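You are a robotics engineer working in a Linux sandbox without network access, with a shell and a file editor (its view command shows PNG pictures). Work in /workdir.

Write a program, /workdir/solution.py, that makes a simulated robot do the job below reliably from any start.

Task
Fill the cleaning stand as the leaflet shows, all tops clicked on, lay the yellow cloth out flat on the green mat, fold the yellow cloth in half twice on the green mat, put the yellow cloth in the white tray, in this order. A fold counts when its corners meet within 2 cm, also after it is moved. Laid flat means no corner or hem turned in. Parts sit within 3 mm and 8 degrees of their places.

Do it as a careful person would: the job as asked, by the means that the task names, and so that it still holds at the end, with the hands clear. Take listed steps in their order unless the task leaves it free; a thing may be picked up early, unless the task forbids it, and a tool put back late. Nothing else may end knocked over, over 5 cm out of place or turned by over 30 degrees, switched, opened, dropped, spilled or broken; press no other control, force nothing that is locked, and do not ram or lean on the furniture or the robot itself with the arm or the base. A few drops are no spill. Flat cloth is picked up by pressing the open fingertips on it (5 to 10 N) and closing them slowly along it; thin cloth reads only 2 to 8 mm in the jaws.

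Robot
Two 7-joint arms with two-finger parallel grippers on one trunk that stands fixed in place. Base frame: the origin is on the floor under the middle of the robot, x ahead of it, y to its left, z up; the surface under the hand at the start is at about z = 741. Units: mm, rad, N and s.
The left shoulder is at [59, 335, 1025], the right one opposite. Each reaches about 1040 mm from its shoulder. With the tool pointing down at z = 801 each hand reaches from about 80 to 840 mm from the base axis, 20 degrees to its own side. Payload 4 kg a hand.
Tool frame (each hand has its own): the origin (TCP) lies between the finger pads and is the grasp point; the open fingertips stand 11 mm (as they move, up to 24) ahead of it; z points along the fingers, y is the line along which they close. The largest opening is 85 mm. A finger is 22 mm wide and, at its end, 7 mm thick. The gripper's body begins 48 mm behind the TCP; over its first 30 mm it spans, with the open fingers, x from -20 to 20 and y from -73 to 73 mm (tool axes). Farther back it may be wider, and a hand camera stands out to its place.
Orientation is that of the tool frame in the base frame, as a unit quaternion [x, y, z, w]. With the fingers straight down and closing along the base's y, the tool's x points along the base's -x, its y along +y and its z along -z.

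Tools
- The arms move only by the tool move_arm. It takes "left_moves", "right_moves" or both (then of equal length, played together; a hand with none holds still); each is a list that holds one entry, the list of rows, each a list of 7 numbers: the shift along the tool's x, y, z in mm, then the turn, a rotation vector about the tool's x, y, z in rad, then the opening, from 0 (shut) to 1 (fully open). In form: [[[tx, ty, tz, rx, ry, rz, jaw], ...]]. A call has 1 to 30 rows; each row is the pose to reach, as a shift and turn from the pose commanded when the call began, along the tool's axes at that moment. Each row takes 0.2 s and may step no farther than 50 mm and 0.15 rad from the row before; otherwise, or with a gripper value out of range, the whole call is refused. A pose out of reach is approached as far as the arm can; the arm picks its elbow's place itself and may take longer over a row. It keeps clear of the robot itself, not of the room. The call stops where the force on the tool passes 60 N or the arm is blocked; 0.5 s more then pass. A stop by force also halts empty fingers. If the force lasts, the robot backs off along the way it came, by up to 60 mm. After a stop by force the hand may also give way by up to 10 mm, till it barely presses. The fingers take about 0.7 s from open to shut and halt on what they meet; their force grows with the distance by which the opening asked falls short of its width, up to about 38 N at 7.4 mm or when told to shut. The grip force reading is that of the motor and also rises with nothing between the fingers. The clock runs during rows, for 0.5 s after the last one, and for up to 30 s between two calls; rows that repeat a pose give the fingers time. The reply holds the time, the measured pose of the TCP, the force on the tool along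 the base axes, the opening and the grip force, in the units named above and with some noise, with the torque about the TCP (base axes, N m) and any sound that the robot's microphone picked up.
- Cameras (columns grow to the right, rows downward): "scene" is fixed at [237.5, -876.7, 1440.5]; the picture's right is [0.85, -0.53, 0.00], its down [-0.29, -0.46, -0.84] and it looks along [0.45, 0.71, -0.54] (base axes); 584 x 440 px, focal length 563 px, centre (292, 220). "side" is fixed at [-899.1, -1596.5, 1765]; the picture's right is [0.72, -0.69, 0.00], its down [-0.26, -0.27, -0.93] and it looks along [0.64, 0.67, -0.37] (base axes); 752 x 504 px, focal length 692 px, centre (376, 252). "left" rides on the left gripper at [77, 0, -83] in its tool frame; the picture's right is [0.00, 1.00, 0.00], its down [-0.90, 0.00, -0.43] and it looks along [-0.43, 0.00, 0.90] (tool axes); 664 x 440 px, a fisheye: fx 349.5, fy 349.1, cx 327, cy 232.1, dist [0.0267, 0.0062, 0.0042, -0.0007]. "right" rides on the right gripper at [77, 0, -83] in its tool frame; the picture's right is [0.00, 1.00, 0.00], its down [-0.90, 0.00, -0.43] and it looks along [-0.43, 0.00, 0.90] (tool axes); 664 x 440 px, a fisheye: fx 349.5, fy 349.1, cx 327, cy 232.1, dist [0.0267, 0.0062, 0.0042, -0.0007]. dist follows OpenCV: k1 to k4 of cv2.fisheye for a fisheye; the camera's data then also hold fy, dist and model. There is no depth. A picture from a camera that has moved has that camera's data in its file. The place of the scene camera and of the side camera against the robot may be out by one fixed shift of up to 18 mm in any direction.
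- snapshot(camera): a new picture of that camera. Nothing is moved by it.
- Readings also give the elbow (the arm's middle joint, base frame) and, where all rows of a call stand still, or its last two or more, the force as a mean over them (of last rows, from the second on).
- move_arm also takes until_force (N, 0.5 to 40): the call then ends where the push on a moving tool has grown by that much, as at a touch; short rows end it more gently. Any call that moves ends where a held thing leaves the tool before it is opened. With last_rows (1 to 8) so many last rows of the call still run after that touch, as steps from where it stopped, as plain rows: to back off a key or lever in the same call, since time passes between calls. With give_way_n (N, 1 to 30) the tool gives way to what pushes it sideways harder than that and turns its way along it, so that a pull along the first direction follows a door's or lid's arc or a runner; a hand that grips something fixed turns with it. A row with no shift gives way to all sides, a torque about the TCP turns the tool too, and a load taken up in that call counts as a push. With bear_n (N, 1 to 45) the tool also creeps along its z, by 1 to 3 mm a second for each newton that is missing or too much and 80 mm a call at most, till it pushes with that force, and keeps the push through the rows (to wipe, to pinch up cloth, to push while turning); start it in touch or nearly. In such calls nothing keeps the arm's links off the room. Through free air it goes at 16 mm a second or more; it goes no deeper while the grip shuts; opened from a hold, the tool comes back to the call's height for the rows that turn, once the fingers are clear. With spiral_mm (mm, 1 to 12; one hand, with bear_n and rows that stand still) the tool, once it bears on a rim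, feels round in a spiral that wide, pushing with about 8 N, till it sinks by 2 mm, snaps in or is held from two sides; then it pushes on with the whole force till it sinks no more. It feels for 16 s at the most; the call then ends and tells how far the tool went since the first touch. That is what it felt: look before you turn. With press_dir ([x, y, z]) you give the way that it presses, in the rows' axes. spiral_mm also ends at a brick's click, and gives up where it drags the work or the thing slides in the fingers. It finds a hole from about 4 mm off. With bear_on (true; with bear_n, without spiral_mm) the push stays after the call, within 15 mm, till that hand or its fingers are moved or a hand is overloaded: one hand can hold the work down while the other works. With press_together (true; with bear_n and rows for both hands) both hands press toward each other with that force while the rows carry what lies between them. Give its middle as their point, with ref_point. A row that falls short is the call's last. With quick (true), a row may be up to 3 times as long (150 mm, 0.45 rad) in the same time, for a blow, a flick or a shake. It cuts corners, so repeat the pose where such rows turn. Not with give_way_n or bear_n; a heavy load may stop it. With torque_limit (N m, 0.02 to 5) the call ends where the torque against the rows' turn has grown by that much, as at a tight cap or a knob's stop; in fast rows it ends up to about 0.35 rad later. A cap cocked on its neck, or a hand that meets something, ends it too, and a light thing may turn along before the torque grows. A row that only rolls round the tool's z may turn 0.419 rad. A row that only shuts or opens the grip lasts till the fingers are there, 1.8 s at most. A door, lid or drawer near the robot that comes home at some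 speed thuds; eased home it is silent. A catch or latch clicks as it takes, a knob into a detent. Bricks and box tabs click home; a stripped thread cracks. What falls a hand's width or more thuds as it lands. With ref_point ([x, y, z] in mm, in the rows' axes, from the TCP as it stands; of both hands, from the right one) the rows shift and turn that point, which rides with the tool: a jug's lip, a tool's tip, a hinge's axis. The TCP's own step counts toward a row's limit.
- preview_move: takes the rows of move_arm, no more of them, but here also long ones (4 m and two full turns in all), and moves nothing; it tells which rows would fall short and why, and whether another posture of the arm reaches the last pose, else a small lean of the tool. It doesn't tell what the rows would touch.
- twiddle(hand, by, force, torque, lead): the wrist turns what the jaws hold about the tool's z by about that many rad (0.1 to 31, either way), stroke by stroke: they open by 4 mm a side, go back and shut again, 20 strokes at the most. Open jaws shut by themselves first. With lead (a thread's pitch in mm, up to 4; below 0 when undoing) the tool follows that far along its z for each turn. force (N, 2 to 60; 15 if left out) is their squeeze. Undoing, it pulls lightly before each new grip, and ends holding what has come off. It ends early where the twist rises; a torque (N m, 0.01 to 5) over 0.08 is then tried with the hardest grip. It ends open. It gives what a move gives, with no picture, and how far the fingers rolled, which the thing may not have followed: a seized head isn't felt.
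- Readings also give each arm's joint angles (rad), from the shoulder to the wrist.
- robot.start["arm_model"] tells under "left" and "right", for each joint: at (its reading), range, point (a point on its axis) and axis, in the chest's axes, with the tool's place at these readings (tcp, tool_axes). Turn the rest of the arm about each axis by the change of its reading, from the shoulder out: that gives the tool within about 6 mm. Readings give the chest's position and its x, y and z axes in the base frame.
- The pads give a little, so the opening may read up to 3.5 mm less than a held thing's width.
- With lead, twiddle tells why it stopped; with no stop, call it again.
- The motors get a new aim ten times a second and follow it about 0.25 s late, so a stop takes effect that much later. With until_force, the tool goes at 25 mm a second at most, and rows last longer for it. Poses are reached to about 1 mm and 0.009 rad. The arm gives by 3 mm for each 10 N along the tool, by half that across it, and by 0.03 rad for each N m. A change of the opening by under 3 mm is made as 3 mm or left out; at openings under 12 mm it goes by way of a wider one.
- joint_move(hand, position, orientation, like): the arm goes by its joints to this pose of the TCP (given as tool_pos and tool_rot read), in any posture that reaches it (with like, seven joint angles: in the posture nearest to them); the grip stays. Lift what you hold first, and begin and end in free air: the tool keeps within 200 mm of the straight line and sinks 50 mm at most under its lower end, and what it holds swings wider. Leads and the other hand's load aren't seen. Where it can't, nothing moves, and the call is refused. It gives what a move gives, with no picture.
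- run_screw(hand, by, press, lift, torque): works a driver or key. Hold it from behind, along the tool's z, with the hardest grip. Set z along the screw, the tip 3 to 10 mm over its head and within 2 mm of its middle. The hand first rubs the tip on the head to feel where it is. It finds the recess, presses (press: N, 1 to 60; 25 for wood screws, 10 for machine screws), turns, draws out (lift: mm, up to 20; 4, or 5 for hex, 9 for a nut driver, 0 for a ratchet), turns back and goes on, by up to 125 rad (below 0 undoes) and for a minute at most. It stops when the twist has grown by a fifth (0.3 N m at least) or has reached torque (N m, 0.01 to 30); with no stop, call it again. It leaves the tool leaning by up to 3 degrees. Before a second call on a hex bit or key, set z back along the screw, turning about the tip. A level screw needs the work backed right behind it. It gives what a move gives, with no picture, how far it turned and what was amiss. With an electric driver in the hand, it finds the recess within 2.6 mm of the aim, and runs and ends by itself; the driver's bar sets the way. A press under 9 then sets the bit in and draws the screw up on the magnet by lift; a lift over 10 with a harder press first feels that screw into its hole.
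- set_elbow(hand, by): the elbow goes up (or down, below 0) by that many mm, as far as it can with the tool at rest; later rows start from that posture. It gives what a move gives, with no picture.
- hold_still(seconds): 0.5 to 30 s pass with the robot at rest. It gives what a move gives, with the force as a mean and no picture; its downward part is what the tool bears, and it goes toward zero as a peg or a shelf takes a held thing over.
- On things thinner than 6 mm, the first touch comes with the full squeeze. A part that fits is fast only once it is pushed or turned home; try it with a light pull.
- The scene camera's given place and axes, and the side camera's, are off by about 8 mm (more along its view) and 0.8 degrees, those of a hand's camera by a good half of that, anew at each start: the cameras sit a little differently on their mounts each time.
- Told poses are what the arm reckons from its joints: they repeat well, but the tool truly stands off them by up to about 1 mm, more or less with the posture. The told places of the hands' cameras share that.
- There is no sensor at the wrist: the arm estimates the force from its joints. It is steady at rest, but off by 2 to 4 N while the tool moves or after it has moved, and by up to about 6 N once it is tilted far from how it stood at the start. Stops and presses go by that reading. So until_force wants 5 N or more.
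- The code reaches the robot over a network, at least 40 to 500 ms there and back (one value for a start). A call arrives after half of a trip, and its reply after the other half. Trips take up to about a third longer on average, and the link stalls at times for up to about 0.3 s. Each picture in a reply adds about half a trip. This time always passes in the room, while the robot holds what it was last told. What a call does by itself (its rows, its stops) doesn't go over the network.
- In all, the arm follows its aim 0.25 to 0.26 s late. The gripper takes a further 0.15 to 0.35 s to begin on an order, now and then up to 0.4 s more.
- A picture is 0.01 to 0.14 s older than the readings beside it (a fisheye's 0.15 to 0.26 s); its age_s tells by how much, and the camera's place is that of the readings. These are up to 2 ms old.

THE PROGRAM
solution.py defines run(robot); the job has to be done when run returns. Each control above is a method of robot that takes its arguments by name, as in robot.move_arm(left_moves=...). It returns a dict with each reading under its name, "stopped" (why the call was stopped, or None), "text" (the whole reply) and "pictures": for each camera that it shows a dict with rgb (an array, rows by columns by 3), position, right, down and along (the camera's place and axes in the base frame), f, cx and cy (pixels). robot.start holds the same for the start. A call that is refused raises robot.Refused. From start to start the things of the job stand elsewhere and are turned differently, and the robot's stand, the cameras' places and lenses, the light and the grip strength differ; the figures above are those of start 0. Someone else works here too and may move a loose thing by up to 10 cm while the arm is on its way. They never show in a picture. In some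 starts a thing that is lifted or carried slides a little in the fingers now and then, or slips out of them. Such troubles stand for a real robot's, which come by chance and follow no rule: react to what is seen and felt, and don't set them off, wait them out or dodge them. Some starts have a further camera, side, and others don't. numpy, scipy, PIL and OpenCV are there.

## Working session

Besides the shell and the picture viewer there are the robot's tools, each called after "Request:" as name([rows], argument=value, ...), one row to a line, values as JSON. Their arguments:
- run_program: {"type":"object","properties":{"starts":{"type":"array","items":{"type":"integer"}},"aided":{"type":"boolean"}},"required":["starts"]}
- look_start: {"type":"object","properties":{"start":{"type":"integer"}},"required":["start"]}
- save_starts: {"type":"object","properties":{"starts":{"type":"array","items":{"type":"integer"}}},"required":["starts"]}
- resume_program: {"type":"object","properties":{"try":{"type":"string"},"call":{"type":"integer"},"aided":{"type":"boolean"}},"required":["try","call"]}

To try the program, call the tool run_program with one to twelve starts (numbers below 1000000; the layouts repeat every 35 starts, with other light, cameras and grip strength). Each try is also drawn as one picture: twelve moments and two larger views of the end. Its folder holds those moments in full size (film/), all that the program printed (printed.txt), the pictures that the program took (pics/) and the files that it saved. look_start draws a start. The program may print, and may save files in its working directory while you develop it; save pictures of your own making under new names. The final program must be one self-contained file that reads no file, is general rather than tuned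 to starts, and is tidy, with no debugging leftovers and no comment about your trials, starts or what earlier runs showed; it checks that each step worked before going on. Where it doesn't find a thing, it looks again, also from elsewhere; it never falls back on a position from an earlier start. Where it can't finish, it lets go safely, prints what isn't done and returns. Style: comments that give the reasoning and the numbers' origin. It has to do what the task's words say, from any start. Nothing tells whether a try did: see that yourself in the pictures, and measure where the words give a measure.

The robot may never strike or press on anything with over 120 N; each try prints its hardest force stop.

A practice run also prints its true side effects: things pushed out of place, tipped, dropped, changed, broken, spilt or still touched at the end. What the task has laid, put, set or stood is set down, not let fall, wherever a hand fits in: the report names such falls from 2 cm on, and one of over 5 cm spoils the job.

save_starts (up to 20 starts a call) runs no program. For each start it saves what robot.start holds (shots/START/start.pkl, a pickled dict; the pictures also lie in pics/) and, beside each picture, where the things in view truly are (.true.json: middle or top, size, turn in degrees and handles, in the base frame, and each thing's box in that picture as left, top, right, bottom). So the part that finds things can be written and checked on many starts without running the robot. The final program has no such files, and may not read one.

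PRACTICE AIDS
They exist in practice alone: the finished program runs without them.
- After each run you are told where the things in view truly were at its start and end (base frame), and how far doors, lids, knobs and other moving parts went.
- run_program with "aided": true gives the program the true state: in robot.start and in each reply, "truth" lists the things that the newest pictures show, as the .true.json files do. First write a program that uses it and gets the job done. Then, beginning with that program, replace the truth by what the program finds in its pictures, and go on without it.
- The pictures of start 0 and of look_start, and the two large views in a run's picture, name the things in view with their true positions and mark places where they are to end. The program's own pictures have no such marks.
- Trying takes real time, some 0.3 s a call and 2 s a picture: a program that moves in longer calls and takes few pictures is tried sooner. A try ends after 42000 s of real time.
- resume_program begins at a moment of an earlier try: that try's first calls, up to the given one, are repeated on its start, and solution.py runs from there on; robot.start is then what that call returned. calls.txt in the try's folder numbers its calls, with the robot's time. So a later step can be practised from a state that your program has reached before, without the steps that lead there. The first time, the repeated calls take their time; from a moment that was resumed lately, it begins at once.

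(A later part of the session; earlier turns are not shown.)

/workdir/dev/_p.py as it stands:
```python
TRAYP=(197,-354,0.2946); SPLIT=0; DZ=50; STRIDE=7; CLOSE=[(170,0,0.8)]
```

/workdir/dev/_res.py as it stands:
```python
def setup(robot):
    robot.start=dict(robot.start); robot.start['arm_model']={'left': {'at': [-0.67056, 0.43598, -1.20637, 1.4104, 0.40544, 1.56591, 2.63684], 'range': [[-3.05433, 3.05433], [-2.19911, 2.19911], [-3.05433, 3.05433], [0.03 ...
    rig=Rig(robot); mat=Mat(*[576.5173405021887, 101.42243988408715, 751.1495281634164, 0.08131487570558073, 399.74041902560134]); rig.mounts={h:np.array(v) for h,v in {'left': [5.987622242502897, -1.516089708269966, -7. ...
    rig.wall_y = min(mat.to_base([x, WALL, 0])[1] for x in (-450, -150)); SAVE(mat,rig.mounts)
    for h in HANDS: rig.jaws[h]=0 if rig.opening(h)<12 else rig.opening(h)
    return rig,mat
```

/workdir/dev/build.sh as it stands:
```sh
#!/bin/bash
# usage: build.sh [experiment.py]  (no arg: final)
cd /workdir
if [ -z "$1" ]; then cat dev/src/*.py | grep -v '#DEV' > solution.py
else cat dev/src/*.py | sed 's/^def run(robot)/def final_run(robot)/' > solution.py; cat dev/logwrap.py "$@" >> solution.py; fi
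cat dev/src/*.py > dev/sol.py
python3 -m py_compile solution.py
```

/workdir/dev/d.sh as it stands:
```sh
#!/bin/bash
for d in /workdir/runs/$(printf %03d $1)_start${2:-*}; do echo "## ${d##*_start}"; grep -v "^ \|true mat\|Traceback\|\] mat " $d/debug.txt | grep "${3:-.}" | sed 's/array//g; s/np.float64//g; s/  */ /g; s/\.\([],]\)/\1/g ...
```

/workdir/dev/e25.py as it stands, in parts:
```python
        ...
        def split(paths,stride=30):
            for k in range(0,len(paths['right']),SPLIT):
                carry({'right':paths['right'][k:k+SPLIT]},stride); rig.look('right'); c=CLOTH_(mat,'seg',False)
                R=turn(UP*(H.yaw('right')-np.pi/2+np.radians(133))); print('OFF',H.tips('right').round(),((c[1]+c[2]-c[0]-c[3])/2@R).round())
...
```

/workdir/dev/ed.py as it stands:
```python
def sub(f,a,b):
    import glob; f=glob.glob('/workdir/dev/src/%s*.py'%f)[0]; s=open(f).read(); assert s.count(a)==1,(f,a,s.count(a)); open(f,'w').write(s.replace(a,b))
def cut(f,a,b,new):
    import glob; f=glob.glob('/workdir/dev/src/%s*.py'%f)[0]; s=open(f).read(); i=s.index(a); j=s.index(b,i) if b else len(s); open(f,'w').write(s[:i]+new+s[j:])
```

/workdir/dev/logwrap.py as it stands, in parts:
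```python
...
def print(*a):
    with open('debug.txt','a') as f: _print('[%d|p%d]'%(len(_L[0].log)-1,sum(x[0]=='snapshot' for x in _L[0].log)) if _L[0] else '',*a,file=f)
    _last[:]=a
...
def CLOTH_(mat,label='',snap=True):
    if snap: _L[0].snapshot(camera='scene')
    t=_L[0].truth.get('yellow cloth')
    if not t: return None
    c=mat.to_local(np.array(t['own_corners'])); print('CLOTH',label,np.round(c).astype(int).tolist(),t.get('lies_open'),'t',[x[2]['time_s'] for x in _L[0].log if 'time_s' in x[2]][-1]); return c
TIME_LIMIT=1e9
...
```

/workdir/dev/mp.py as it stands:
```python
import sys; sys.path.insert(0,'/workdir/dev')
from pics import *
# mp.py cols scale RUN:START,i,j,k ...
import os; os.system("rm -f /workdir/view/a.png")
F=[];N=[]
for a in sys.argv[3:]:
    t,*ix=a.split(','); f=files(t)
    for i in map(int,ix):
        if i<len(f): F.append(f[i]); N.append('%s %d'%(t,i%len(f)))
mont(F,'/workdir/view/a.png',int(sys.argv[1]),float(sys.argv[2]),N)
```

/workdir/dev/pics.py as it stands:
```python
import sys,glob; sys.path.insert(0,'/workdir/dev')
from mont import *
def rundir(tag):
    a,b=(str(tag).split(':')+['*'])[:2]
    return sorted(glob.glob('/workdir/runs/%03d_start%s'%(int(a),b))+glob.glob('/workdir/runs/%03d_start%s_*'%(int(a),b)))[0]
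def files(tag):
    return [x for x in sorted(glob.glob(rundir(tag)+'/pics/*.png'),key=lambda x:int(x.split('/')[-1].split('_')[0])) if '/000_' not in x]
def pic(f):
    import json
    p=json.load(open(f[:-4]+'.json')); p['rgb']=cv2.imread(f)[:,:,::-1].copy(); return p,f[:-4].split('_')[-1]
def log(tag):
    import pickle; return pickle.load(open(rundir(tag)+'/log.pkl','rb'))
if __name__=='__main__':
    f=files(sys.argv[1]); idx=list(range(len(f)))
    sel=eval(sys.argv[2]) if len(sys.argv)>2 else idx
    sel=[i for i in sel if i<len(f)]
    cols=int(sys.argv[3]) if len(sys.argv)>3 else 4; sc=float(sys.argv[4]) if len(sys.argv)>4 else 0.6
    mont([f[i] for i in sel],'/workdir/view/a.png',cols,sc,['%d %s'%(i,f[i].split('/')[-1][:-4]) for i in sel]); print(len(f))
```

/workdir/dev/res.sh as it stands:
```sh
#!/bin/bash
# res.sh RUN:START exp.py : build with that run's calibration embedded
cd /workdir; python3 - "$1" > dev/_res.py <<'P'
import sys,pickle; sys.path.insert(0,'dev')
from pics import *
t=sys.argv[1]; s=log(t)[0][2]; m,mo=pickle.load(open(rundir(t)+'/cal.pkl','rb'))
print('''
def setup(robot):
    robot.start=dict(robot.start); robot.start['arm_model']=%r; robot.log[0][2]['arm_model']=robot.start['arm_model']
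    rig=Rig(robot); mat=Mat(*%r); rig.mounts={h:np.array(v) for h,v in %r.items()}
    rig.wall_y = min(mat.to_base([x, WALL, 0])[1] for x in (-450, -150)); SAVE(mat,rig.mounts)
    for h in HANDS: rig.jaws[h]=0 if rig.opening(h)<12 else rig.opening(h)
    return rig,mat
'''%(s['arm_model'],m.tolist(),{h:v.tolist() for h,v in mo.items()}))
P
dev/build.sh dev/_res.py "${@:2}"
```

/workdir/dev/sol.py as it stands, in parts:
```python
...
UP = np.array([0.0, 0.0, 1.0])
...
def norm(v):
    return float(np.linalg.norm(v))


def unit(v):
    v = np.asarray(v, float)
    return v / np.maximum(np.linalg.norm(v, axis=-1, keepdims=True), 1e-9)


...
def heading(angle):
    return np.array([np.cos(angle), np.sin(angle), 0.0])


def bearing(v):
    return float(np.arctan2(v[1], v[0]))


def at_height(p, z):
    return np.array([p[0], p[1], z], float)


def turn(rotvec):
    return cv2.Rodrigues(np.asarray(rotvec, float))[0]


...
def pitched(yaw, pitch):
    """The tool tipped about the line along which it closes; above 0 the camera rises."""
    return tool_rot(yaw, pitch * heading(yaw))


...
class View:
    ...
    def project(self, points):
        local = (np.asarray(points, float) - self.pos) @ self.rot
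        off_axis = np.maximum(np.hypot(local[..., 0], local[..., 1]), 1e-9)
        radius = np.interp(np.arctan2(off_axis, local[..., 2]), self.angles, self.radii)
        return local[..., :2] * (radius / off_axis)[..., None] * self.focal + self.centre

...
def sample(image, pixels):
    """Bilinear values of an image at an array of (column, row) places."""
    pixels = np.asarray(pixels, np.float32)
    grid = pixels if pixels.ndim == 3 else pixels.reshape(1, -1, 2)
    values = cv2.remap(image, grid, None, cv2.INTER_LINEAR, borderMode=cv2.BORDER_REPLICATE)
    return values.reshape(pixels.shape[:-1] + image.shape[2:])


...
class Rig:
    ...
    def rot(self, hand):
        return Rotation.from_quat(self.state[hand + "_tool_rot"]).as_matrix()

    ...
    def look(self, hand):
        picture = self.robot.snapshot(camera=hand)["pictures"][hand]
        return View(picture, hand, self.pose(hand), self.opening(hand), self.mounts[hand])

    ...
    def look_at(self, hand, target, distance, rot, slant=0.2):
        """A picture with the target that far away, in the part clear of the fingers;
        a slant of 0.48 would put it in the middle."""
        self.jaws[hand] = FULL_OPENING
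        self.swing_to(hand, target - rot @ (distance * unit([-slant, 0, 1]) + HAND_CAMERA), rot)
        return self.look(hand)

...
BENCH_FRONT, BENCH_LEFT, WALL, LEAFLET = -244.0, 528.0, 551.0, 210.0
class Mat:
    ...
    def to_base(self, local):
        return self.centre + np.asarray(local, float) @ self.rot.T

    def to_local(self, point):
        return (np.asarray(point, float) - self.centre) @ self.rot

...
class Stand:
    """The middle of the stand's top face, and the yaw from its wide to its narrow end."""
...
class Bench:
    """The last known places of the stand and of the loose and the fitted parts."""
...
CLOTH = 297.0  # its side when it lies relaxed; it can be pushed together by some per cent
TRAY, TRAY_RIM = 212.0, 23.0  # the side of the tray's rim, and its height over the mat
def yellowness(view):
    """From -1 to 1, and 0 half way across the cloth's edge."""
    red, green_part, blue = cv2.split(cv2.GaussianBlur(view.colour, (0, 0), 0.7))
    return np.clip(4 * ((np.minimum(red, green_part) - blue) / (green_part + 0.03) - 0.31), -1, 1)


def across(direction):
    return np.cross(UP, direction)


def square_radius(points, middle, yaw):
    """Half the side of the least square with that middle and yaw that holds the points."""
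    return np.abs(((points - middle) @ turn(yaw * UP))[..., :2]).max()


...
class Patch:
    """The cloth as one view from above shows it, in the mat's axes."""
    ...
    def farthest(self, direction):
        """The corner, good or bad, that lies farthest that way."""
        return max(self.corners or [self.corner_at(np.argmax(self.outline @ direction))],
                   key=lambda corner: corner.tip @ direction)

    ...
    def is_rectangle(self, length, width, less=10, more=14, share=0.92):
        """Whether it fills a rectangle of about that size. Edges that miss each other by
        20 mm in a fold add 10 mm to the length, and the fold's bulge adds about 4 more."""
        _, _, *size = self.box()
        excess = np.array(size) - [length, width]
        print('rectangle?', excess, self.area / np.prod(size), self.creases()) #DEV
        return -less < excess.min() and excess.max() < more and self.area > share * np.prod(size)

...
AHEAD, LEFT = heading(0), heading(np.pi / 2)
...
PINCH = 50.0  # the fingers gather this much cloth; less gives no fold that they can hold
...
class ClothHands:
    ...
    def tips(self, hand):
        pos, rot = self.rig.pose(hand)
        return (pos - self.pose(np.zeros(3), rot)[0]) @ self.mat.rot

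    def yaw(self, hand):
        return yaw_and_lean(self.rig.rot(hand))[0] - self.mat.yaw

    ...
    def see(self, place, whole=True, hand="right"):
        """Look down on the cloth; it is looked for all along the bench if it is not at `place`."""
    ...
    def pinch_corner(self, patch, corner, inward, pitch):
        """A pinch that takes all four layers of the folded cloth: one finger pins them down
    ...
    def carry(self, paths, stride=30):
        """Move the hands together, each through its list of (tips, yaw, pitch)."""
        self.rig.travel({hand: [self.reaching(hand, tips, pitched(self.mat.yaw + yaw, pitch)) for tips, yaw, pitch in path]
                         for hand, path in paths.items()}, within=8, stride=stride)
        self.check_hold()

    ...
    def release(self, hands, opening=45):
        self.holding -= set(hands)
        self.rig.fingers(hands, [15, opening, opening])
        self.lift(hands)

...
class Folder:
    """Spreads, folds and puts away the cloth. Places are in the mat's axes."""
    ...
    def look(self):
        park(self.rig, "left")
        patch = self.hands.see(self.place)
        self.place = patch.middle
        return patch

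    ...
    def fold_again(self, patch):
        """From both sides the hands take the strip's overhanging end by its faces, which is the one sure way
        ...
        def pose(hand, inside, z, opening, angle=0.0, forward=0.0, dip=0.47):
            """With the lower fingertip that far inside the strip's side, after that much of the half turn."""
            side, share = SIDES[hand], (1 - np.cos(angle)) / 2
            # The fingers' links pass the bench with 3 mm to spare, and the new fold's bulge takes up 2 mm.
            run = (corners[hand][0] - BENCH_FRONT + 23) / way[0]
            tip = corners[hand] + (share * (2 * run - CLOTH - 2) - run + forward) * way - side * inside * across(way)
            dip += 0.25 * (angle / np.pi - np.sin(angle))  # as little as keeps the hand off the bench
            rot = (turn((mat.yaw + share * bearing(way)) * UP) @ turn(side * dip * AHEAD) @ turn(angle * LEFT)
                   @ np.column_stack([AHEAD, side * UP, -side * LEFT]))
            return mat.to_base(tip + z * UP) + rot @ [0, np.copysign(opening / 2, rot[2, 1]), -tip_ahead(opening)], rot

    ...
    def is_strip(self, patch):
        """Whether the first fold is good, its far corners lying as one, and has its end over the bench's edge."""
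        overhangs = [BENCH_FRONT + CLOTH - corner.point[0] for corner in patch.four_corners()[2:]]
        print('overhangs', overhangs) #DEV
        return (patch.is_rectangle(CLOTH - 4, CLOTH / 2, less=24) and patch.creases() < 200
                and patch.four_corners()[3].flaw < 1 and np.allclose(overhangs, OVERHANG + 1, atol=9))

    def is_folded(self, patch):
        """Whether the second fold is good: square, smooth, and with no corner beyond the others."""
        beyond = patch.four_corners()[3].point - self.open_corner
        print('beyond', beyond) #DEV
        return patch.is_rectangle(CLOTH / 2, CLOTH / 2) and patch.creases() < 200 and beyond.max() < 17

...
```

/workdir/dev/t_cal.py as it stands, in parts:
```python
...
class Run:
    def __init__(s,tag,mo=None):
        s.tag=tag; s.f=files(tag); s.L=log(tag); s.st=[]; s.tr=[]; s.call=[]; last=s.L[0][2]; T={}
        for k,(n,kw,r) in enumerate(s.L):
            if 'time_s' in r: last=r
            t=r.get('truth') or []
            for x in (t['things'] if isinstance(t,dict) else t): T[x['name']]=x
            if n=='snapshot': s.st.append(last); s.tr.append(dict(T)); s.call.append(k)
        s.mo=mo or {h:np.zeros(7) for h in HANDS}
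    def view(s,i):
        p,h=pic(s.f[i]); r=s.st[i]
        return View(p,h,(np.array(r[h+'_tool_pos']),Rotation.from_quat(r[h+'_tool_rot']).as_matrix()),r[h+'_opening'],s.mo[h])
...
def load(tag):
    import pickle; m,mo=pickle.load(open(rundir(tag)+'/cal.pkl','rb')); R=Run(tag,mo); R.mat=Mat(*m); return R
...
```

Request:
resume_program(try="075_start104", call=517, aided=true)

```text
start 104: the program ran to its end; ended at 1266 s after 22 calls; force stops 0; side effects: none; picture: runs/080_start104/film.png
truly, at the start (base frame, mm): screen spray bottle middle [358.0, 433.0, 794.0], turned 78.0 degrees; dust blower bulb middle [351.0, 515.0, 790.0], turned 54.0 degrees; glue remover bottle middle [548.0, 365.0, 783.0], turned -46.0 degrees; swab tube middle [351.0, 345.0, 786.0], turned 133.0 degrees; lens brush middle [415.0, 354.0, 784.0], turned -101.0 degrees; spray cap middle [429.0, 510.0, 762.0], turned 168.0 degrees; blower nozzle middle [544.0, 459.0, 757.0], turned -99.0 degrees; dropper cap middle [487.0, 334.0, 758.0], turned 158.0 degrees; swab cap middle [424.0, 394.0, 758.0], turned -18.0 degrees; yellow cloth middle [528.0, -239.0, 767.0], its own corners [[609.0, -187.0, 750.0], [599.0, -276.0, 751.0], [468.0, -269.0, 752.0], [416.0, -164.0, 750.0]], 30% lying open; green mat top [576.0, 101.0, 752.0], turned -85.0 degrees; tray top [802.0, -235.0, 753.0], turned -68.0 degrees; cleaning stand middle [619.0, 436.0, 764.0], turned -85.0 degrees
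truly, at the end (base frame, mm): screen spray bottle middle [612.0, 511.0, 801.0], turned 79.0 degrees; dust blower bulb middle [618.0, 458.0, 798.0], turned 57.0 degrees; glue remover bottle middle [620.0, 411.0, 791.0], turned -49.0 degrees; swab tube middle [623.0, 375.0, 794.0], turned 156.0 degrees; lens brush middle [626.0, 346.0, 792.0], turned -101.0 degrees; spray cap middle [612.0, 511.0, 837.0], turned 168.0 degrees; blower nozzle middle [618.0, 458.0, 852.0], turned 73.0 degrees; dropper cap middle [620.0, 411.0, 820.0], turned 86.0 degrees; swab cap middle [623.0, 375.0, 827.0], turned -17.0 degrees; yellow cloth middle [802.0, -260.0, 759.0], its own corners [[707.0, -233.0, 755.0], [709.0, -224.0, 756.0], [714.0, -224.0, 759.0], [707.0, -237.0, 754.0]], 25% lying open; green mat top [576.0, 101.0, 752.0], turned -85.0 degrees; tray top [802.0, -235.0, 753.0], turned -68.0 degrees; white tray middle [802.0, -235.0, 762.0], turned -68.0 degrees; teal mailer left inner wall middle [562.0, -514.0, 751.0], turned to 0.0 degrees (shut 90.0, open 0.0); teal mailer left wall top middle [565.0, -551.0, 751.0], turned to 0.0 degrees (shut 90.0, open 0.0); teal mailer left back ear middle [668.0, -589.0, 751.0], turned to 0.0 degrees (shut 90.0, open 0.0)
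truly, parts that move: teal mailer left inner wall turns from 90 (shut) to 0 (open) degrees: 0 at the start, 0 to 0 on the way, 0 at the end; teal mailer left lid wing turns from 90 (shut) to 0 (open) degrees: 0 at the start, 0 to 0 on the way, 0 at the end; teal mailer left wall top turns from 90 (shut) to 0 (open) degrees: 0 at the start, 0 to 0 on the way, 0 at the end; teal mailer left back ear turns from 90 (shut) to 0 (open) degrees: 0 at the start, 0 to 0 on the way, 0 at the end
real 221 s; SPREAD [ 9. -8.  3.] [  1. -25.   0.] 15.588457268119901
```

```bash
cd /workdir; echo "TRAYP=(197,-354,0.2946); SPLIT=0; DZ=50; STRIDE=7; CLOSE=[(170,0,0.8)]" > dev/_p.py; dev/res.sh 75:104 dev/_p.py dev/e25.py
```

```text
(no output)
```

Request:
resume_program(try="075_start104", call=517, aided=true)

```text
start 104: the program ran to its end; ended at 1268 s after 22 calls; force stops 0; side effects: none; picture: runs/081_start104/film.png
truly, at the start (base frame, mm): screen spray bottle middle [358.0, 433.0, 794.0], turned 78.0 degrees; dust blower bulb middle [351.0, 515.0, 790.0], turned 54.0 degrees; glue remover bottle middle [548.0, 365.0, 783.0], turned -46.0 degrees; swab tube middle [351.0, 345.0, 786.0], turned 133.0 degrees; lens brush middle [415.0, 354.0, 784.0], turned -101.0 degrees; spray cap middle [429.0, 510.0, 762.0], turned 168.0 degrees; blower nozzle middle [544.0, 459.0, 757.0], turned -99.0 degrees; dropper cap middle [487.0, 334.0, 758.0], turned 158.0 degrees; swab cap middle [424.0, 394.0, 758.0], turned -18.0 degrees; yellow cloth middle [528.0, -239.0, 767.0], its own corners [[609.0, -187.0, 750.0], [599.0, -276.0, 751.0], [468.0, -269.0, 752.0], [416.0, -164.0, 750.0]], 30% lying open; green mat top [576.0, 101.0, 752.0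], turned -85.0 degrees; tray top [802.0, -235.0, 753.0], turned -68.0 degrees; cleaning stand middle [619.0, 436.0, 764.0], turned -85.0 degrees
truly, at the end (base frame, mm): screen spray bottle middle [612.0, 511.0, 801.0], turned 79.0 degrees; dust blower bulb middle [618.0, 458.0, 798.0], turned 57.0 degrees; glue remover bottle middle [620.0, 411.0, 791.0], turned -49.0 degrees; swab tube middle [623.0, 375.0, 794.0], turned 156.0 degrees; lens brush middle [626.0, 346.0, 792.0], turned -101.0 degrees; spray cap middle [612.0, 511.0, 837.0], turned 168.0 degrees; blower nozzle middle [618.0, 458.0, 852.0], turned 73.0 degrees; dropper cap middle [620.0, 411.0, 820.0], turned 86.0 degrees; swab cap middle [623.0, 375.0, 827.0], turned -17.0 degrees; yellow cloth middle [820.0, -272.0, 763.0], its own corners [[727.0, -247.0, 755.0], [730.0, -238.0, 756.0], [736.0, -233.0, 759.0], [728.0, -252.0, 754.0]], 23% lying open; green mat top [576.0, 101.0, 752.0], turned -85.0 degrees; tray top [802.0, -235.0, 753.0], turned -68.0 degrees; white tray middle [802.0, -235.0, 762.0], turned -68.0 degrees; teal mailer left inner wall middle [562.0, -514.0, 751.0], turned to 0.0 degrees (shut 90.0, open 0.0); teal mailer left wall top middle [565.0, -551.0, 751.0], turned to 0.0 degrees (shut 90.0, open 0.0); teal mailer left back ear middle [668.0, -589.0, 751.0], turned to 0.0 degrees (shut 90.0, open 0.0)
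truly, parts that move: teal mailer left inner wall turns from 90 (shut) to 0 (open) degrees: 0 at the start, 0 to 0 on the way, 0 at the end; teal mailer left lid wing turns from 90 (shut) to 0 (open) degrees: 0 at the start, 0 to 0 on the way, 0 at the end; teal mailer left wall top turns from 90 (shut) to 0 (open) degrees: 0 at the start, 0 to 0 on the way, 0 at the end; teal mailer left back ear turns from 90 (shut) to 0 (open) degrees: 0 at the start, 0 to 0 on the way, 0 at the end
real 201 s; SPREAD [ 11. -10.   3.] [ 18. -38.   0.] 21.213203435596395
```

```bash
cd /workdir/dev; python3 mp.py 3 0.8 78:104,5 79:104,5 80:104,5 81:104,3,4,5
```

```text
(no output)
```

View /workdir/view/a.png

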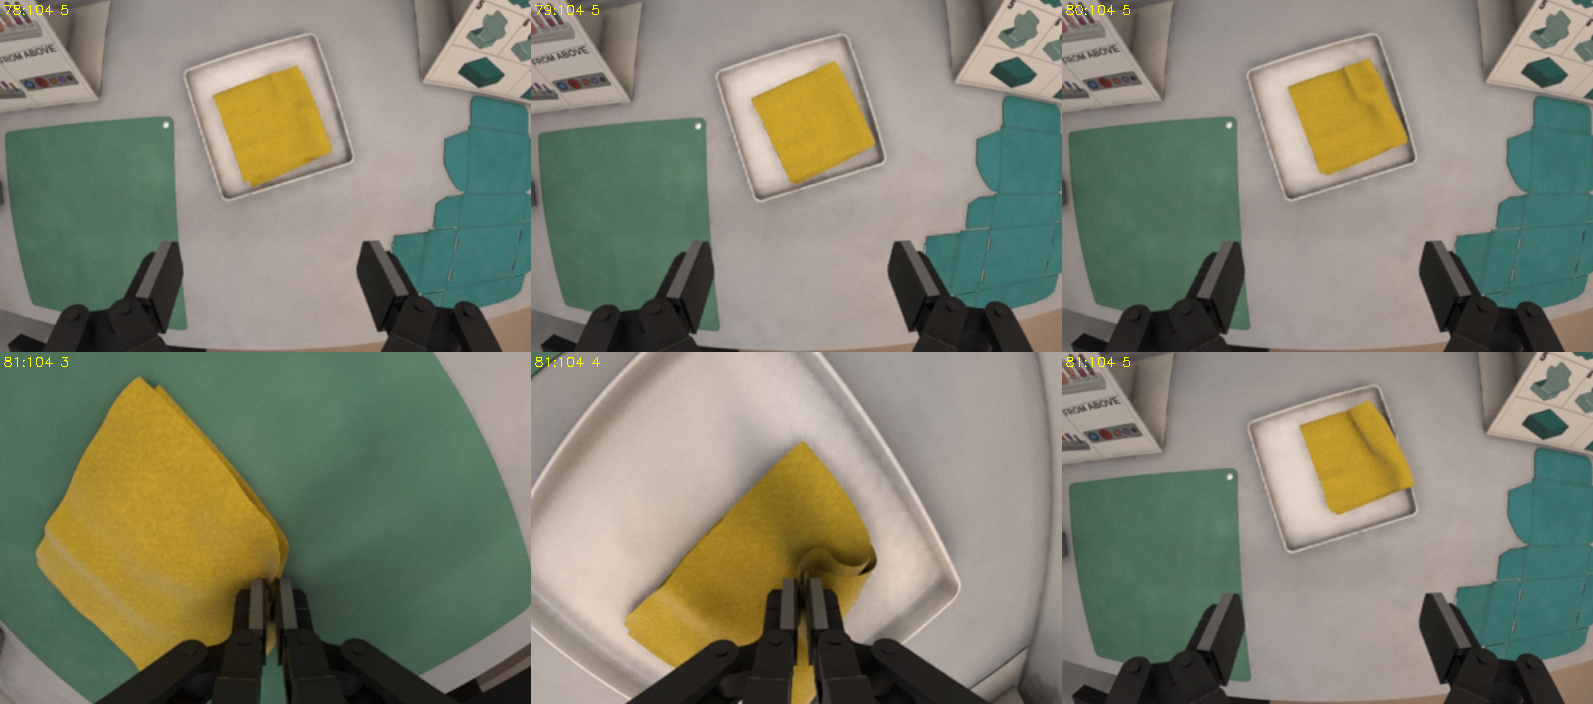

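```bash
cd /workdir/dev; cat > t_close.py <<'E'
from t_cal import *
T=[]
for a in sys.argv[1:]:
    tag,*ix=a.split(','); R=load(tag)
    for i in map(int,ix):
        V=R.view(i); c=R.mat.to_local(np.array(R.tr[i]['yellow cloth']['own_corners'])); m=c.mean(0); S=360; H=45
        u,v=np.meshgrid(np.linspace(H,-H,S),np.linspace(H,-H,S)); g=m+np.dstack([v,u,0*u])
        px=V.project(R.mat.to_base(g)); im=np.ascontiguousarray(sample(V.rgb,px)[...,::-1]).astype(np.uint8)
        l=sample(np.log(V.colour[...,1]+.05),px); l=cv2.GaussianBlur(l,(0,0),2); e=np.clip(160+500*(l-np.median(l[sample(yellowness(V),px)>0])),0,255).astype(np.uint8)
        for n,p in enumerate(c): cv2.circle(im,(int((H-(p[1]-m[1]))*S/2/H),int((H-(p[0]-m[0]))*S/2/H)),2,(0,0,255),-1)
        cv2.putText(im,'%s %d'%(tag,i),(3,14),0,0.45,(0,0,255),1)
        T.append(np.vstack([im,cv2.cvtColor(e,cv2.COLOR_GRAY2BGR)]))
cv2.imwrite('/workdir/view/a.png',np.hstack(T))
E
python3 t_close.py 76:104,14,15 78:104,6 79:104,6 81:104,6
```

```text
Traceback (most recent call last):
  File "/workdir/dev/t_close.py", line 6, in <module>
    V=R.view(i); c=R.mat.to_local(np.array(R.tr[i]['yellow cloth']['own_corners'])); m=c.mean(0); S=360; H=45
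  File "/workdir/dev/t_cal.py", line 15, in view
    p,h=pic(s.f[i]); r=s.st[i]
                       ~~~~^^^
IndexError: list index out of range
```

View /workdir/view/a.png

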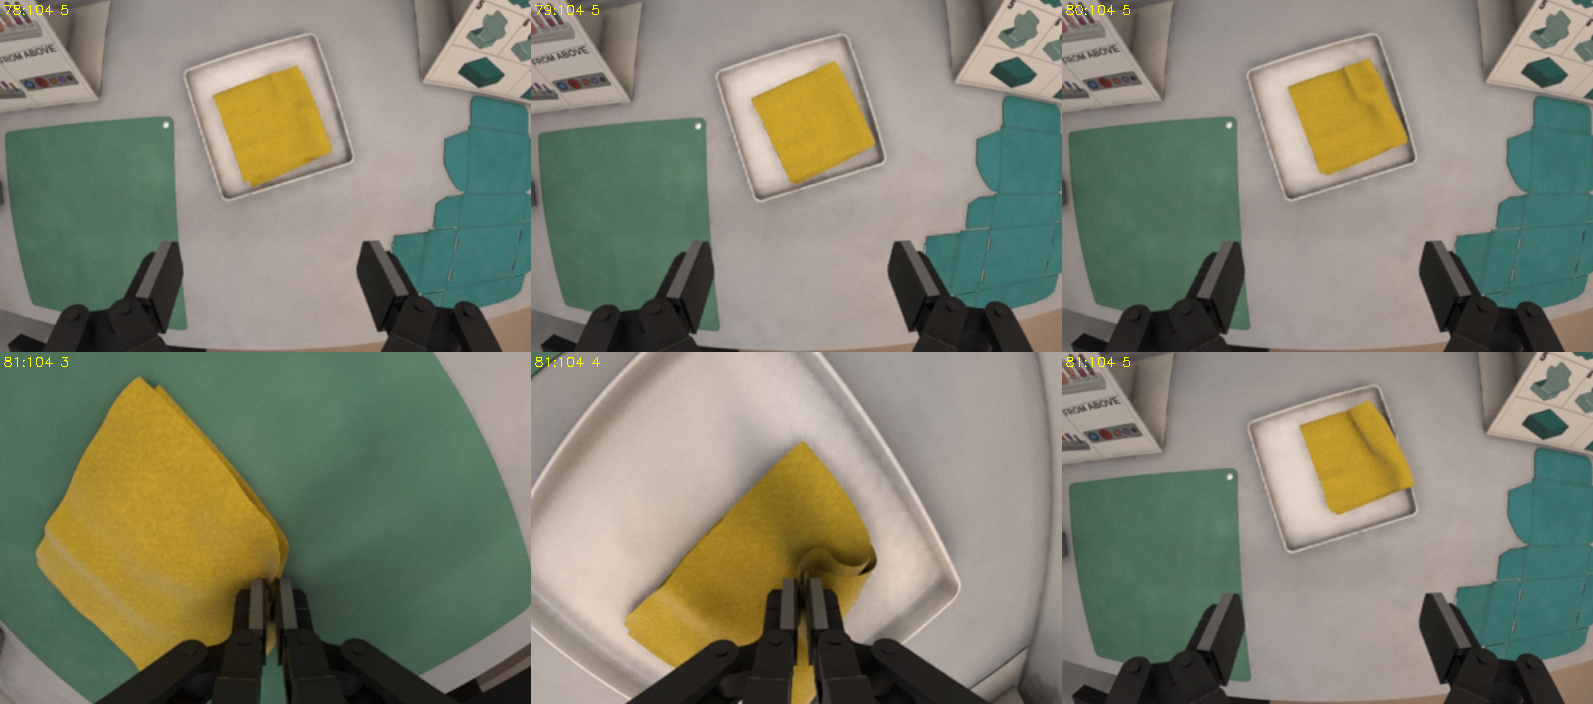

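```bash
cd /workdir/dev; sed -i 's/        s.mo=mo or {h/        s.f=s.f[-len(s.st):] if len(s.f)==len(s.st)+1 else s.f\n        s.mo=mo or {h/' t_cal.py; python3 t_close.py 76:104,13,14 78:104,5 79:104,5 81:104,5
```

```text
(no output)
```

View /workdir/view/a.png

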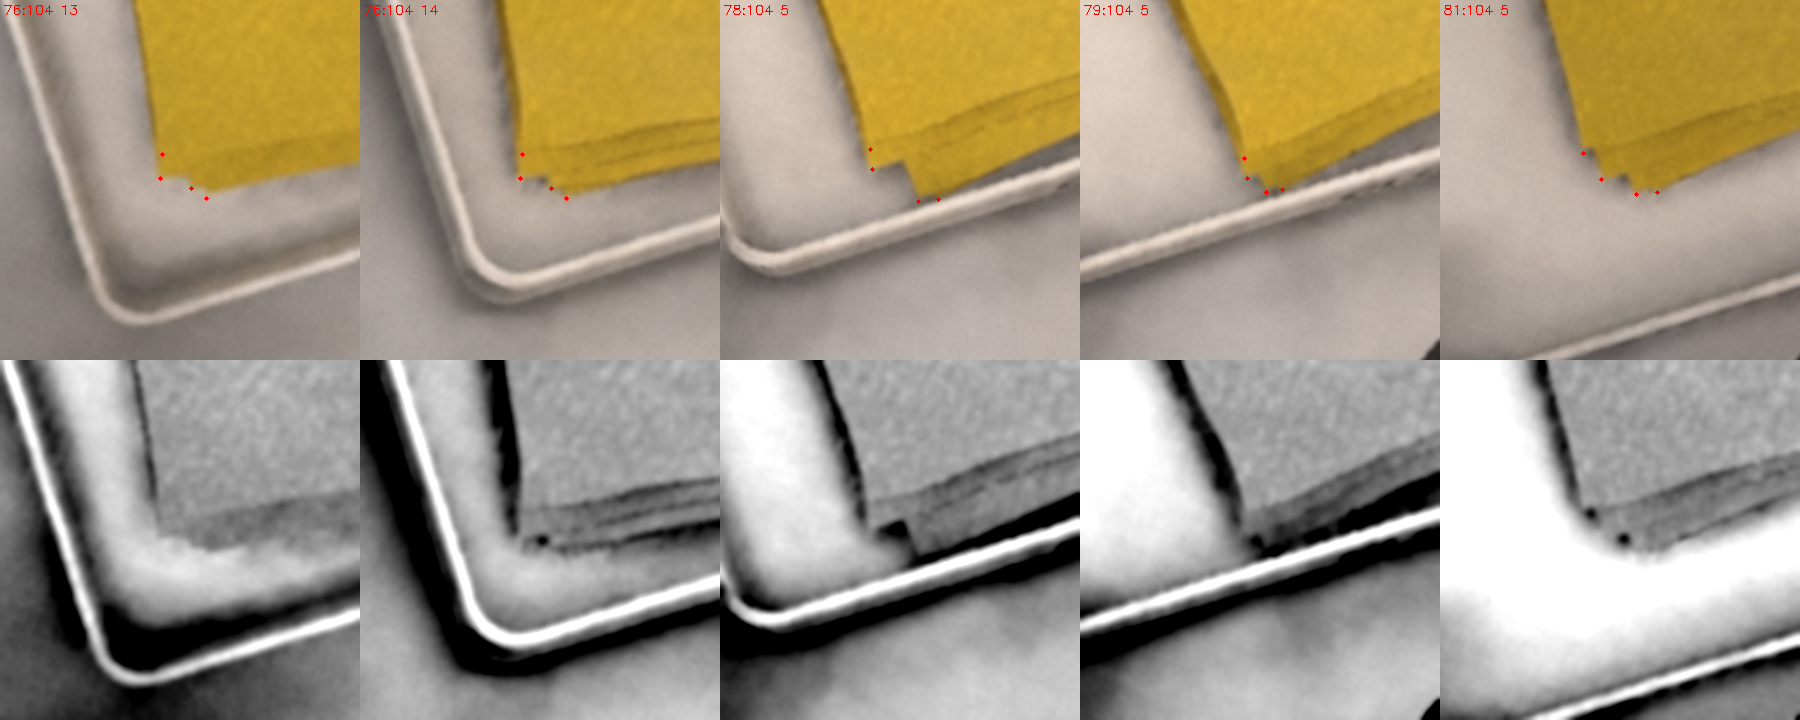

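```bash
cd /workdir; sed -n '608,622p' runs/075_start130/calls.txt | tr '\n' ';'; dev/d.sh 75 130 'felt\|edge p\|tow\|CLOTH' 200 | tail -14 | head -0; dev/d.sh 75 130 '^\[6[12][0-9]' 200; dev/d.sh 74 95 'edge p\|tow' 200; cd dev; n=$(grep 'edge pinched' ../runs/074_start95/debug.txt | tail -1 | sed 's/.*|p\([0-9]*\)\].*/\1/'); m=$(grep 'edge pinched' ../runs/069_start60/debug.txt | tail -1 | sed 's/.*|p\([0-9]*\)\].*/\1/'); python3 mp.py 3 0.8 74:95,$n,$((n+1)) 69:60,$m,$((m+1)) 75:87,122,123
```

```text
608 1505.0 s move_arm;609 1505.3 s snapshot;610 1507.4 s joint_move;611 1508.5 s move_arm;612 1514.0 s joint_move;613 1515.1 s move_arm;614 1515.4 s snapshot;615 1520.2 s joint_move;616 1521.8 s move_arm;617 1523.6 s move_arm;618 1523.9 s snapshot;619 1525.6 s move_arm;620 1528.1 s move_arm;621 1534.1 s move_arm;622 1534.5 s snapshot;## 130
[614|p137] patch True 0.26 box [151. 154] [155. 149. 150. 148] [0.4 0.3 0.9 0.2]
[614|p137] CLOTH [[26, 41, 3], [32, 39, 7], [35, 44, 5], [22, 42, 3]] 0.27 t 1515.1
[614|p137] beyond [8. 4.48 0. ]
[614|p137] rectangle? [2.42 5.55] 0.9717723900683355 0
[618|p138] still 0.9844236760124611 321
[620|p138] felt right [-99.41 -90.92 -2.37] pitch 0.43
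[621|p138] edge pinched 5.1 [-76.48 -69.87 1.99] [-78.31 -69.16 0. ]
[622|p139] CLOTH [[26, 41, 2], [32, 40, 6], [36, 45, 5], [24, 43, 3]] 0.24 t 1534.1
[622|p139] tow [-133.42 -38.48 -68.23] 0.45 -50.750166536791156
[625|p139] towed
[626|p140] CLOTH towed [[280, -187, 4], [281, -192, 9], [287, -181, 7], [280, -189, 6]] 0.19 t 1549.6
[628|p140] ===== 2 1554.9
## 95
[919|p237] edge pinched 4.0 [-87.37 -68.25 0.6 ] [-86.96 -67.94 0. ]
[920|p238] tow [-133.5 -37.79 -68.23] 0.45 -49.49346242039535
[923|p238] towed
[924|p239] CLOTH towed [[286, -177, 2], [284, -176, 8], [279, -181, 10], [284, -204, 17]] 0.19 t 2125.3
```

View /workdir/view/a.png

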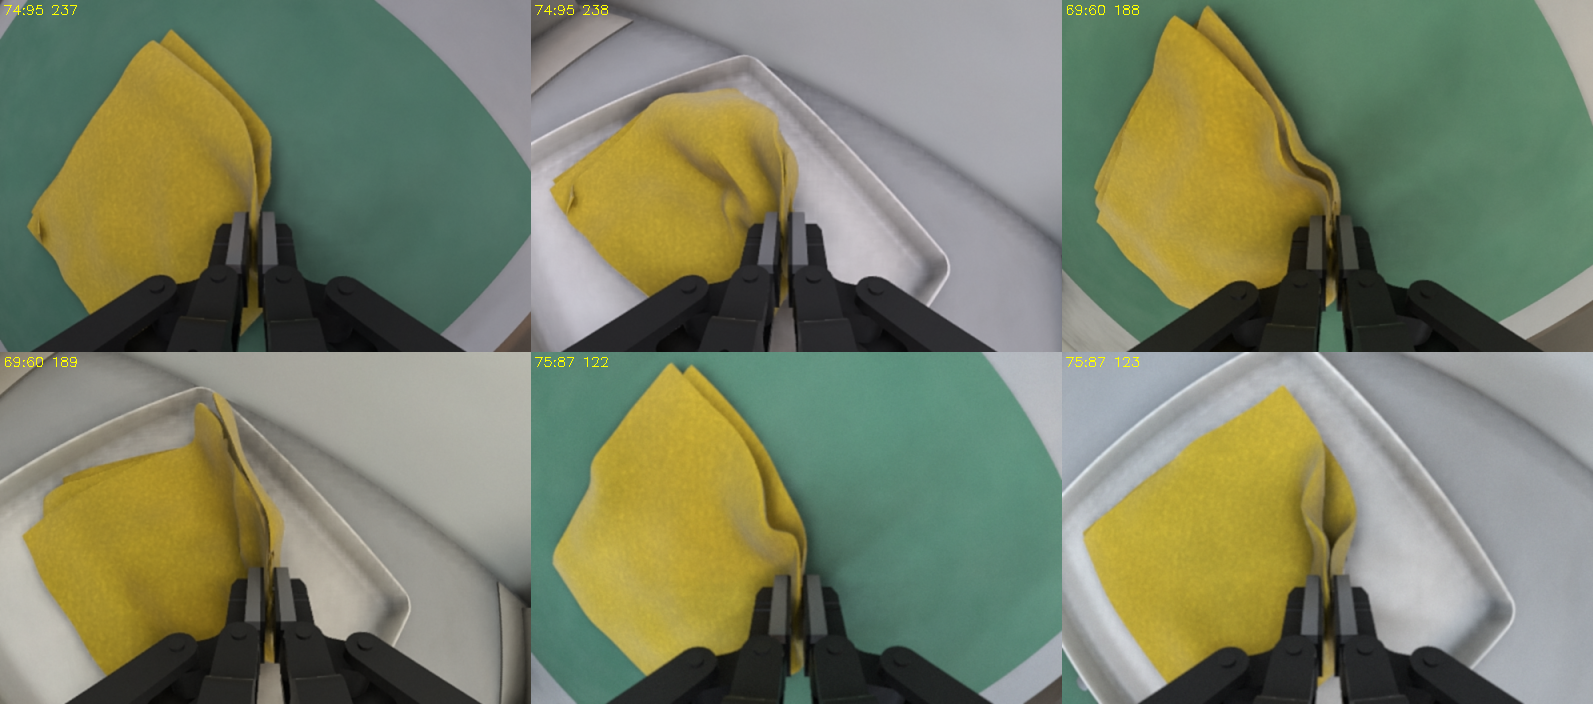

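```bash
cd /workdir; cat > dev/e26.py <<'E'
def main(robot):
    rig,mat=setup(robot); B=Bench(mat); B.stand=Stand(mat.to_base([70,330,28]),mat.yaw-np.pi/2); self=F=Folder(rig,B); hands=H=F.hands
    H.tray=centre,yaw=(np.array([*TRAYP[:2],0.]),TRAYP[2]); F.folds=2
    patch=Patch(rig.look('right'),mat); CLOTH_(mat,snap=False)
    corner = patch.farthest(-AHEAD-LEFT).point
    way = unit(corner - patch.middle)
    first = corner - (PINCH + 100) * way
    diagonal = min(yaw + np.pi / 4 * np.array([-3, -1, 1]), key=lambda angle: abs(angle - BIAS - bearing(centre - first)))
    final, height = diagonal + 0.12 + EXTRA, TRAY_RIM + DZ
    last = centre + AIM * heading(diagonal + 0.15) - 100 * heading(final) + np.array([*OFFSET,0])
    course = bearing(last - first)
    stages = ([(first, angle, 20 + 28 * (norm(last - first) < 250)) for angle in np.linspace(bearing(way), course, 5)]
              + [(axle, course, height) for axle in np.linspace(first, last, 8)[1:]]
              + [(last, angle, height - 5) for angle in np.linspace(course, final, 4)[1:]] + [(last, final, ENDZ)])
    pitch = PITCH
    hands.pinch_corner(patch, corner + SHIFT * across(way), -way, pitch)
    path=[(axle + 100 * heading(angle) + z * UP, angle + np.pi / 2, pitch) for axle, angle, z in stages]
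    for part in (path[:9],path[9:12],path[12:]):
        hands.carry({"right": part}, stride=8); rig.look('right')
    r=rig.rot('right'); F.towed_way = heading(hands.yaw("right") - np.pi / 2)
    F.place = at_height(hands.tips("right"), 0) - 60 * self.towed_way
    hands.release(["right"], 30)
    P=H.see(F.place); P.is_rectangle(CLOTH/2,CLOTH/2); print('in tray', square_radius(P.outline, *H.tray) - TRAY / 2)
    c=P.farthest(-F.towed_way).tip
    rig.look_at('right',mat.to_base(c+30*F.towed_way),190,pitched(mat.yaw+bearing(F.towed_way),0.8),0.36)
    c=CLOTH_(mat,snap=False); R=turn(UP*(bearing(F.towed_way)+np.radians(126))); print('SPREAD',((c[1]+c[2]-c[0]-c[3])/2@R).round(),(P.middle-H.tray[0]).round(),max(norm(a-b) for a in c for b in c),np.arcsin(r[2,:2]))
E
echo "TRAYP=(303.5,-277.5,-0.405); BIAS=0; EXTRA=0; DZ=25; AIM=38; OFFSET=(-20,5); ENDZ=22; PITCH=0.6; SHIFT=12" > dev/_p.py; dev/res.sh 75:130 dev/_p.py dev/e26.py
```

```text
(no output)
```

Request:
resume_program(try="075_start130", call=614, aided=true)

```text
start 130: the program ran to its end; ended at 1524 s after 9 calls; force stops 0; side effects: cl cloth is still touched; picture: runs/082_start130/film.png
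truly, at the start (base frame, mm): screen spray bottle middle [577.0, 452.0, 777.0], turned -69.0 degrees; dust blower bulb middle [643.0, 503.0, 774.0], turned 159.0 degrees; glue remover bottle middle [581.0, 504.0, 767.0], turned -66.0 degrees; swab tube middle [596.0, 287.0, 770.0], turned 99.0 degrees; lens brush middle [640.0, 390.0, 768.0], turned -78.0 degrees; spray cap middle [508.0, 492.0, 746.0], turned 171.0 degrees; blower nozzle middle [546.0, 401.0, 741.0], turned -166.0 degrees; dropper cap middle [543.0, 294.0, 742.0], turned 41.0 degrees; swab cap middle [674.0, 428.0, 742.0], turned -74.0 degrees; yellow cloth middle [638.0, -362.0, 752.0], its own corners [[722.0, -338.0, 734.0], [688.0, -415.0, 735.0], [544.0, -385.0, 741.0], [566.0, -260.0, 734.0]], 27% lying open; green mat top [699.0, 51.0, 735.0], turned -86.0 degrees; tray top [1023.0, -204.0, 737.0], turned -110.0 degrees; cleaning stand middle [746.0, 385.0, 748.0], turned -86.0 degrees
truly, at the end (base frame, mm): screen spray bottle middle [740.0, 459.0, 785.0], turned -70.0 degrees; dust blower bulb middle [744.0, 406.0, 782.0], turned 121.0 degrees; glue remover bottle middle [747.0, 358.0, 775.0], turned -65.0 degrees; swab tube middle [751.0, 324.0, 778.0], turned 100.0 degrees; lens brush middle [752.0, 294.0, 776.0], turned -78.0 degrees; spray cap middle [740.0, 459.0, 820.0], turned 171.0 degrees; blower nozzle middle [744.0, 406.0, 835.0], turned -96.0 degrees; dropper cap middle [747.0, 358.0, 804.0], turned 78.0 degrees; swab cap middle [751.0, 324.0, 810.0], turned -142.0 degrees; yellow cloth middle [576.0, 9.0, 738.0], its own corners [[716.0, 86.0, 739.0], [433.0, 51.0, 714.0], [430.0, 51.0, 714.0], [711.0, 88.0, 739.0]], 47% lying open; green mat top [699.0, 51.0,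 735.0], turned -86.0 degrees; tray top [1023.0, -204.0, 737.0], turned -110.0 degrees
truly, parts that move: teal mailer left front ear turns from 90 (shut) to 0 (open) degrees: -0 at the start, -0 to -0 on the way, -0 at the end; teal mailer left inner wall turns from 90 (shut) to 0 (open) degrees: 0 at the start, 0 to 0 on the way, 0 at the end; teal mailer left wall top turns from 90 (shut) to 0 (open) degrees: 0 at the start, 0 to 0 on the way, 0 at the end; teal mailer left back ear turns from 90 (shut) to 0 (open) degrees: 0 at the start, 0 to 0 on the way, 0 at the end; teal mailer left outer wall turns from 90 (shut) to 0 (open) degrees: 0 at the start, 0 to 0 on the way, 0 at the end
 in check_hold
    raise Trouble("the cloth is not in the fingers")
<run_path>.Trouble: the cloth is not in the fingers

real 31 s;
```

```bash
cd /workdir; echo "TRAYP=(303.5,-277.5,-0.405); BIAS=0.5; EXTRA=-0.1; DZ=25; AIM=25; OFFSET=(-5,0); ENDZ=28; PITCH=0; SHIFT=0" > dev/_p.py; dev/res.sh 75:130 dev/_p.py dev/e26.py
```

```text
(no output)
```

Request:
resume_program(try="075_start130", call=614, aided=true)

```text
start 130: the program ran to its end; ended at 1523 s after 10 calls; force stops 0; side effects: cl cloth is still touched; picture: runs/083_start130/film.png
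truly, at the start (base frame, mm): screen spray bottle middle [577.0, 452.0, 777.0], turned -69.0 degrees; dust blower bulb middle [643.0, 503.0, 774.0], turned 159.0 degrees; glue remover bottle middle [581.0, 504.0, 767.0], turned -66.0 degrees; swab tube middle [596.0, 287.0, 770.0], turned 99.0 degrees; lens brush middle [640.0, 390.0, 768.0], turned -78.0 degrees; spray cap middle [508.0, 492.0, 746.0], turned 171.0 degrees; blower nozzle middle [546.0, 401.0, 741.0], turned -166.0 degrees; dropper cap middle [543.0, 294.0, 742.0], turned 41.0 degrees; swab cap middle [674.0, 428.0, 742.0], turned -74.0 degrees; yellow cloth middle [638.0, -362.0, 752.0], its own corners [[722.0, -338.0, 734.0], [688.0, -415.0, 735.0], [544.0, -385.0, 741.0], [566.0, -260.0, 734.0]], 27% lying open; green mat top [699.0, 51.0, 735.0], turned -86.0 degrees; tray top [1023.0, -204.0, 737.0], turned -110.0 degrees; cleaning stand middle [746.0, 385.0, 748.0], turned -86.0 degrees
truly, at the end (base frame, mm): screen spray bottle middle [740.0, 459.0, 785.0], turned -70.0 degrees; dust blower bulb middle [744.0, 406.0, 782.0], turned 121.0 degrees; glue remover bottle middle [747.0, 358.0, 775.0], turned -65.0 degrees; swab tube middle [751.0, 324.0, 778.0], turned 100.0 degrees; lens brush middle [752.0, 294.0, 776.0], turned -78.0 degrees; spray cap middle [740.0, 459.0, 820.0], turned 171.0 degrees; blower nozzle middle [744.0, 406.0, 835.0], turned -96.0 degrees; dropper cap middle [747.0, 358.0, 804.0], turned 78.0 degrees; swab cap middle [751.0, 324.0, 810.0], turned -142.0 degrees; yellow cloth middle [581.0, 9.0, 737.0], its own corners [[721.0, 87.0, 739.0], [433.0, 53.0, 718.0], [431.0, 52.0, 718.0], [716.0, 89.0, 739.0]], 50% lying open; green mat top [699.0, 51.0,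 735.0], turned -86.0 degrees; tray top [1023.0, -204.0, 737.0], turned -110.0 degrees
_path>.Trouble: stopped in row 9 (right hand): the held thing left the tool; the commanded pose is now the measured one

real 35 s;
```

```bash
cd /workdir/dev; python3 mp.py 5 0.5 82:130,3,4,5,6,7 83:130,3,4,5,6,7
```

```text
(no output)
```

View /workdir/view/a.png

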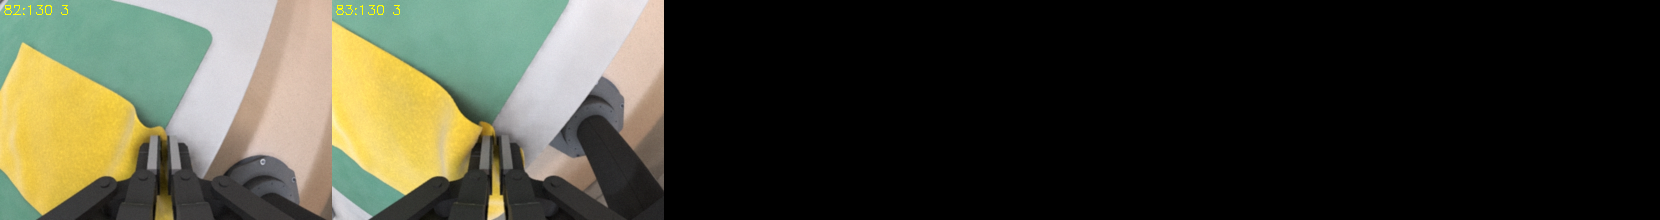

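```bash
cd /workdir/dev; python3 - <<'E'
from ed import *
sub('80','''            # The fingers' links pass the bench with 3 mm to spare, and the new fold's bulge takes up 2 mm.
            run = (corners[hand][0] - BENCH_FRONT + 23) / way[0]
            tip = corners[hand] + (share * (2 * run - CLOTH - 2) - run + forward) * way - side * inside * across(way)
''','''            run = (corners[hand][0] - BENCH_FRONT + 23) / way[0]  # the fingers' links pass the bench with 3 mm to spare
            tip = corners[hand] + (share * (2 * run - CLOTH) - run + forward) * way - side * inside * across(way)
            tip += share * np.array([-6, 3, 0])  # the upper half creeps forward as it settles, and to the right when towed
''')
s=open('e26.py').read()
s=s.replace("    patch=Patch(rig.look('right'),mat); CLOTH_(mat,snap=False)\n","    F.place=np.array([-125,-30,0.]); P=F.look(); F.is_strip(P); F.fold_again(P); patch=F.look(); F.is_folded(patch)\n")
open('e26.py','w').write(s)
E
cd ..; echo "TRAYP=(303.5,-277.5,-0.405); BIAS=0; EXTRA=0; DZ=25; AIM=38; OFFSET=(-20,5); ENDZ=22; PITCH=0.6; SHIFT=12" > dev/_p.py; dev/res.sh 75:130 dev/_p.py dev/e26.py
```

```text
(no output)
```

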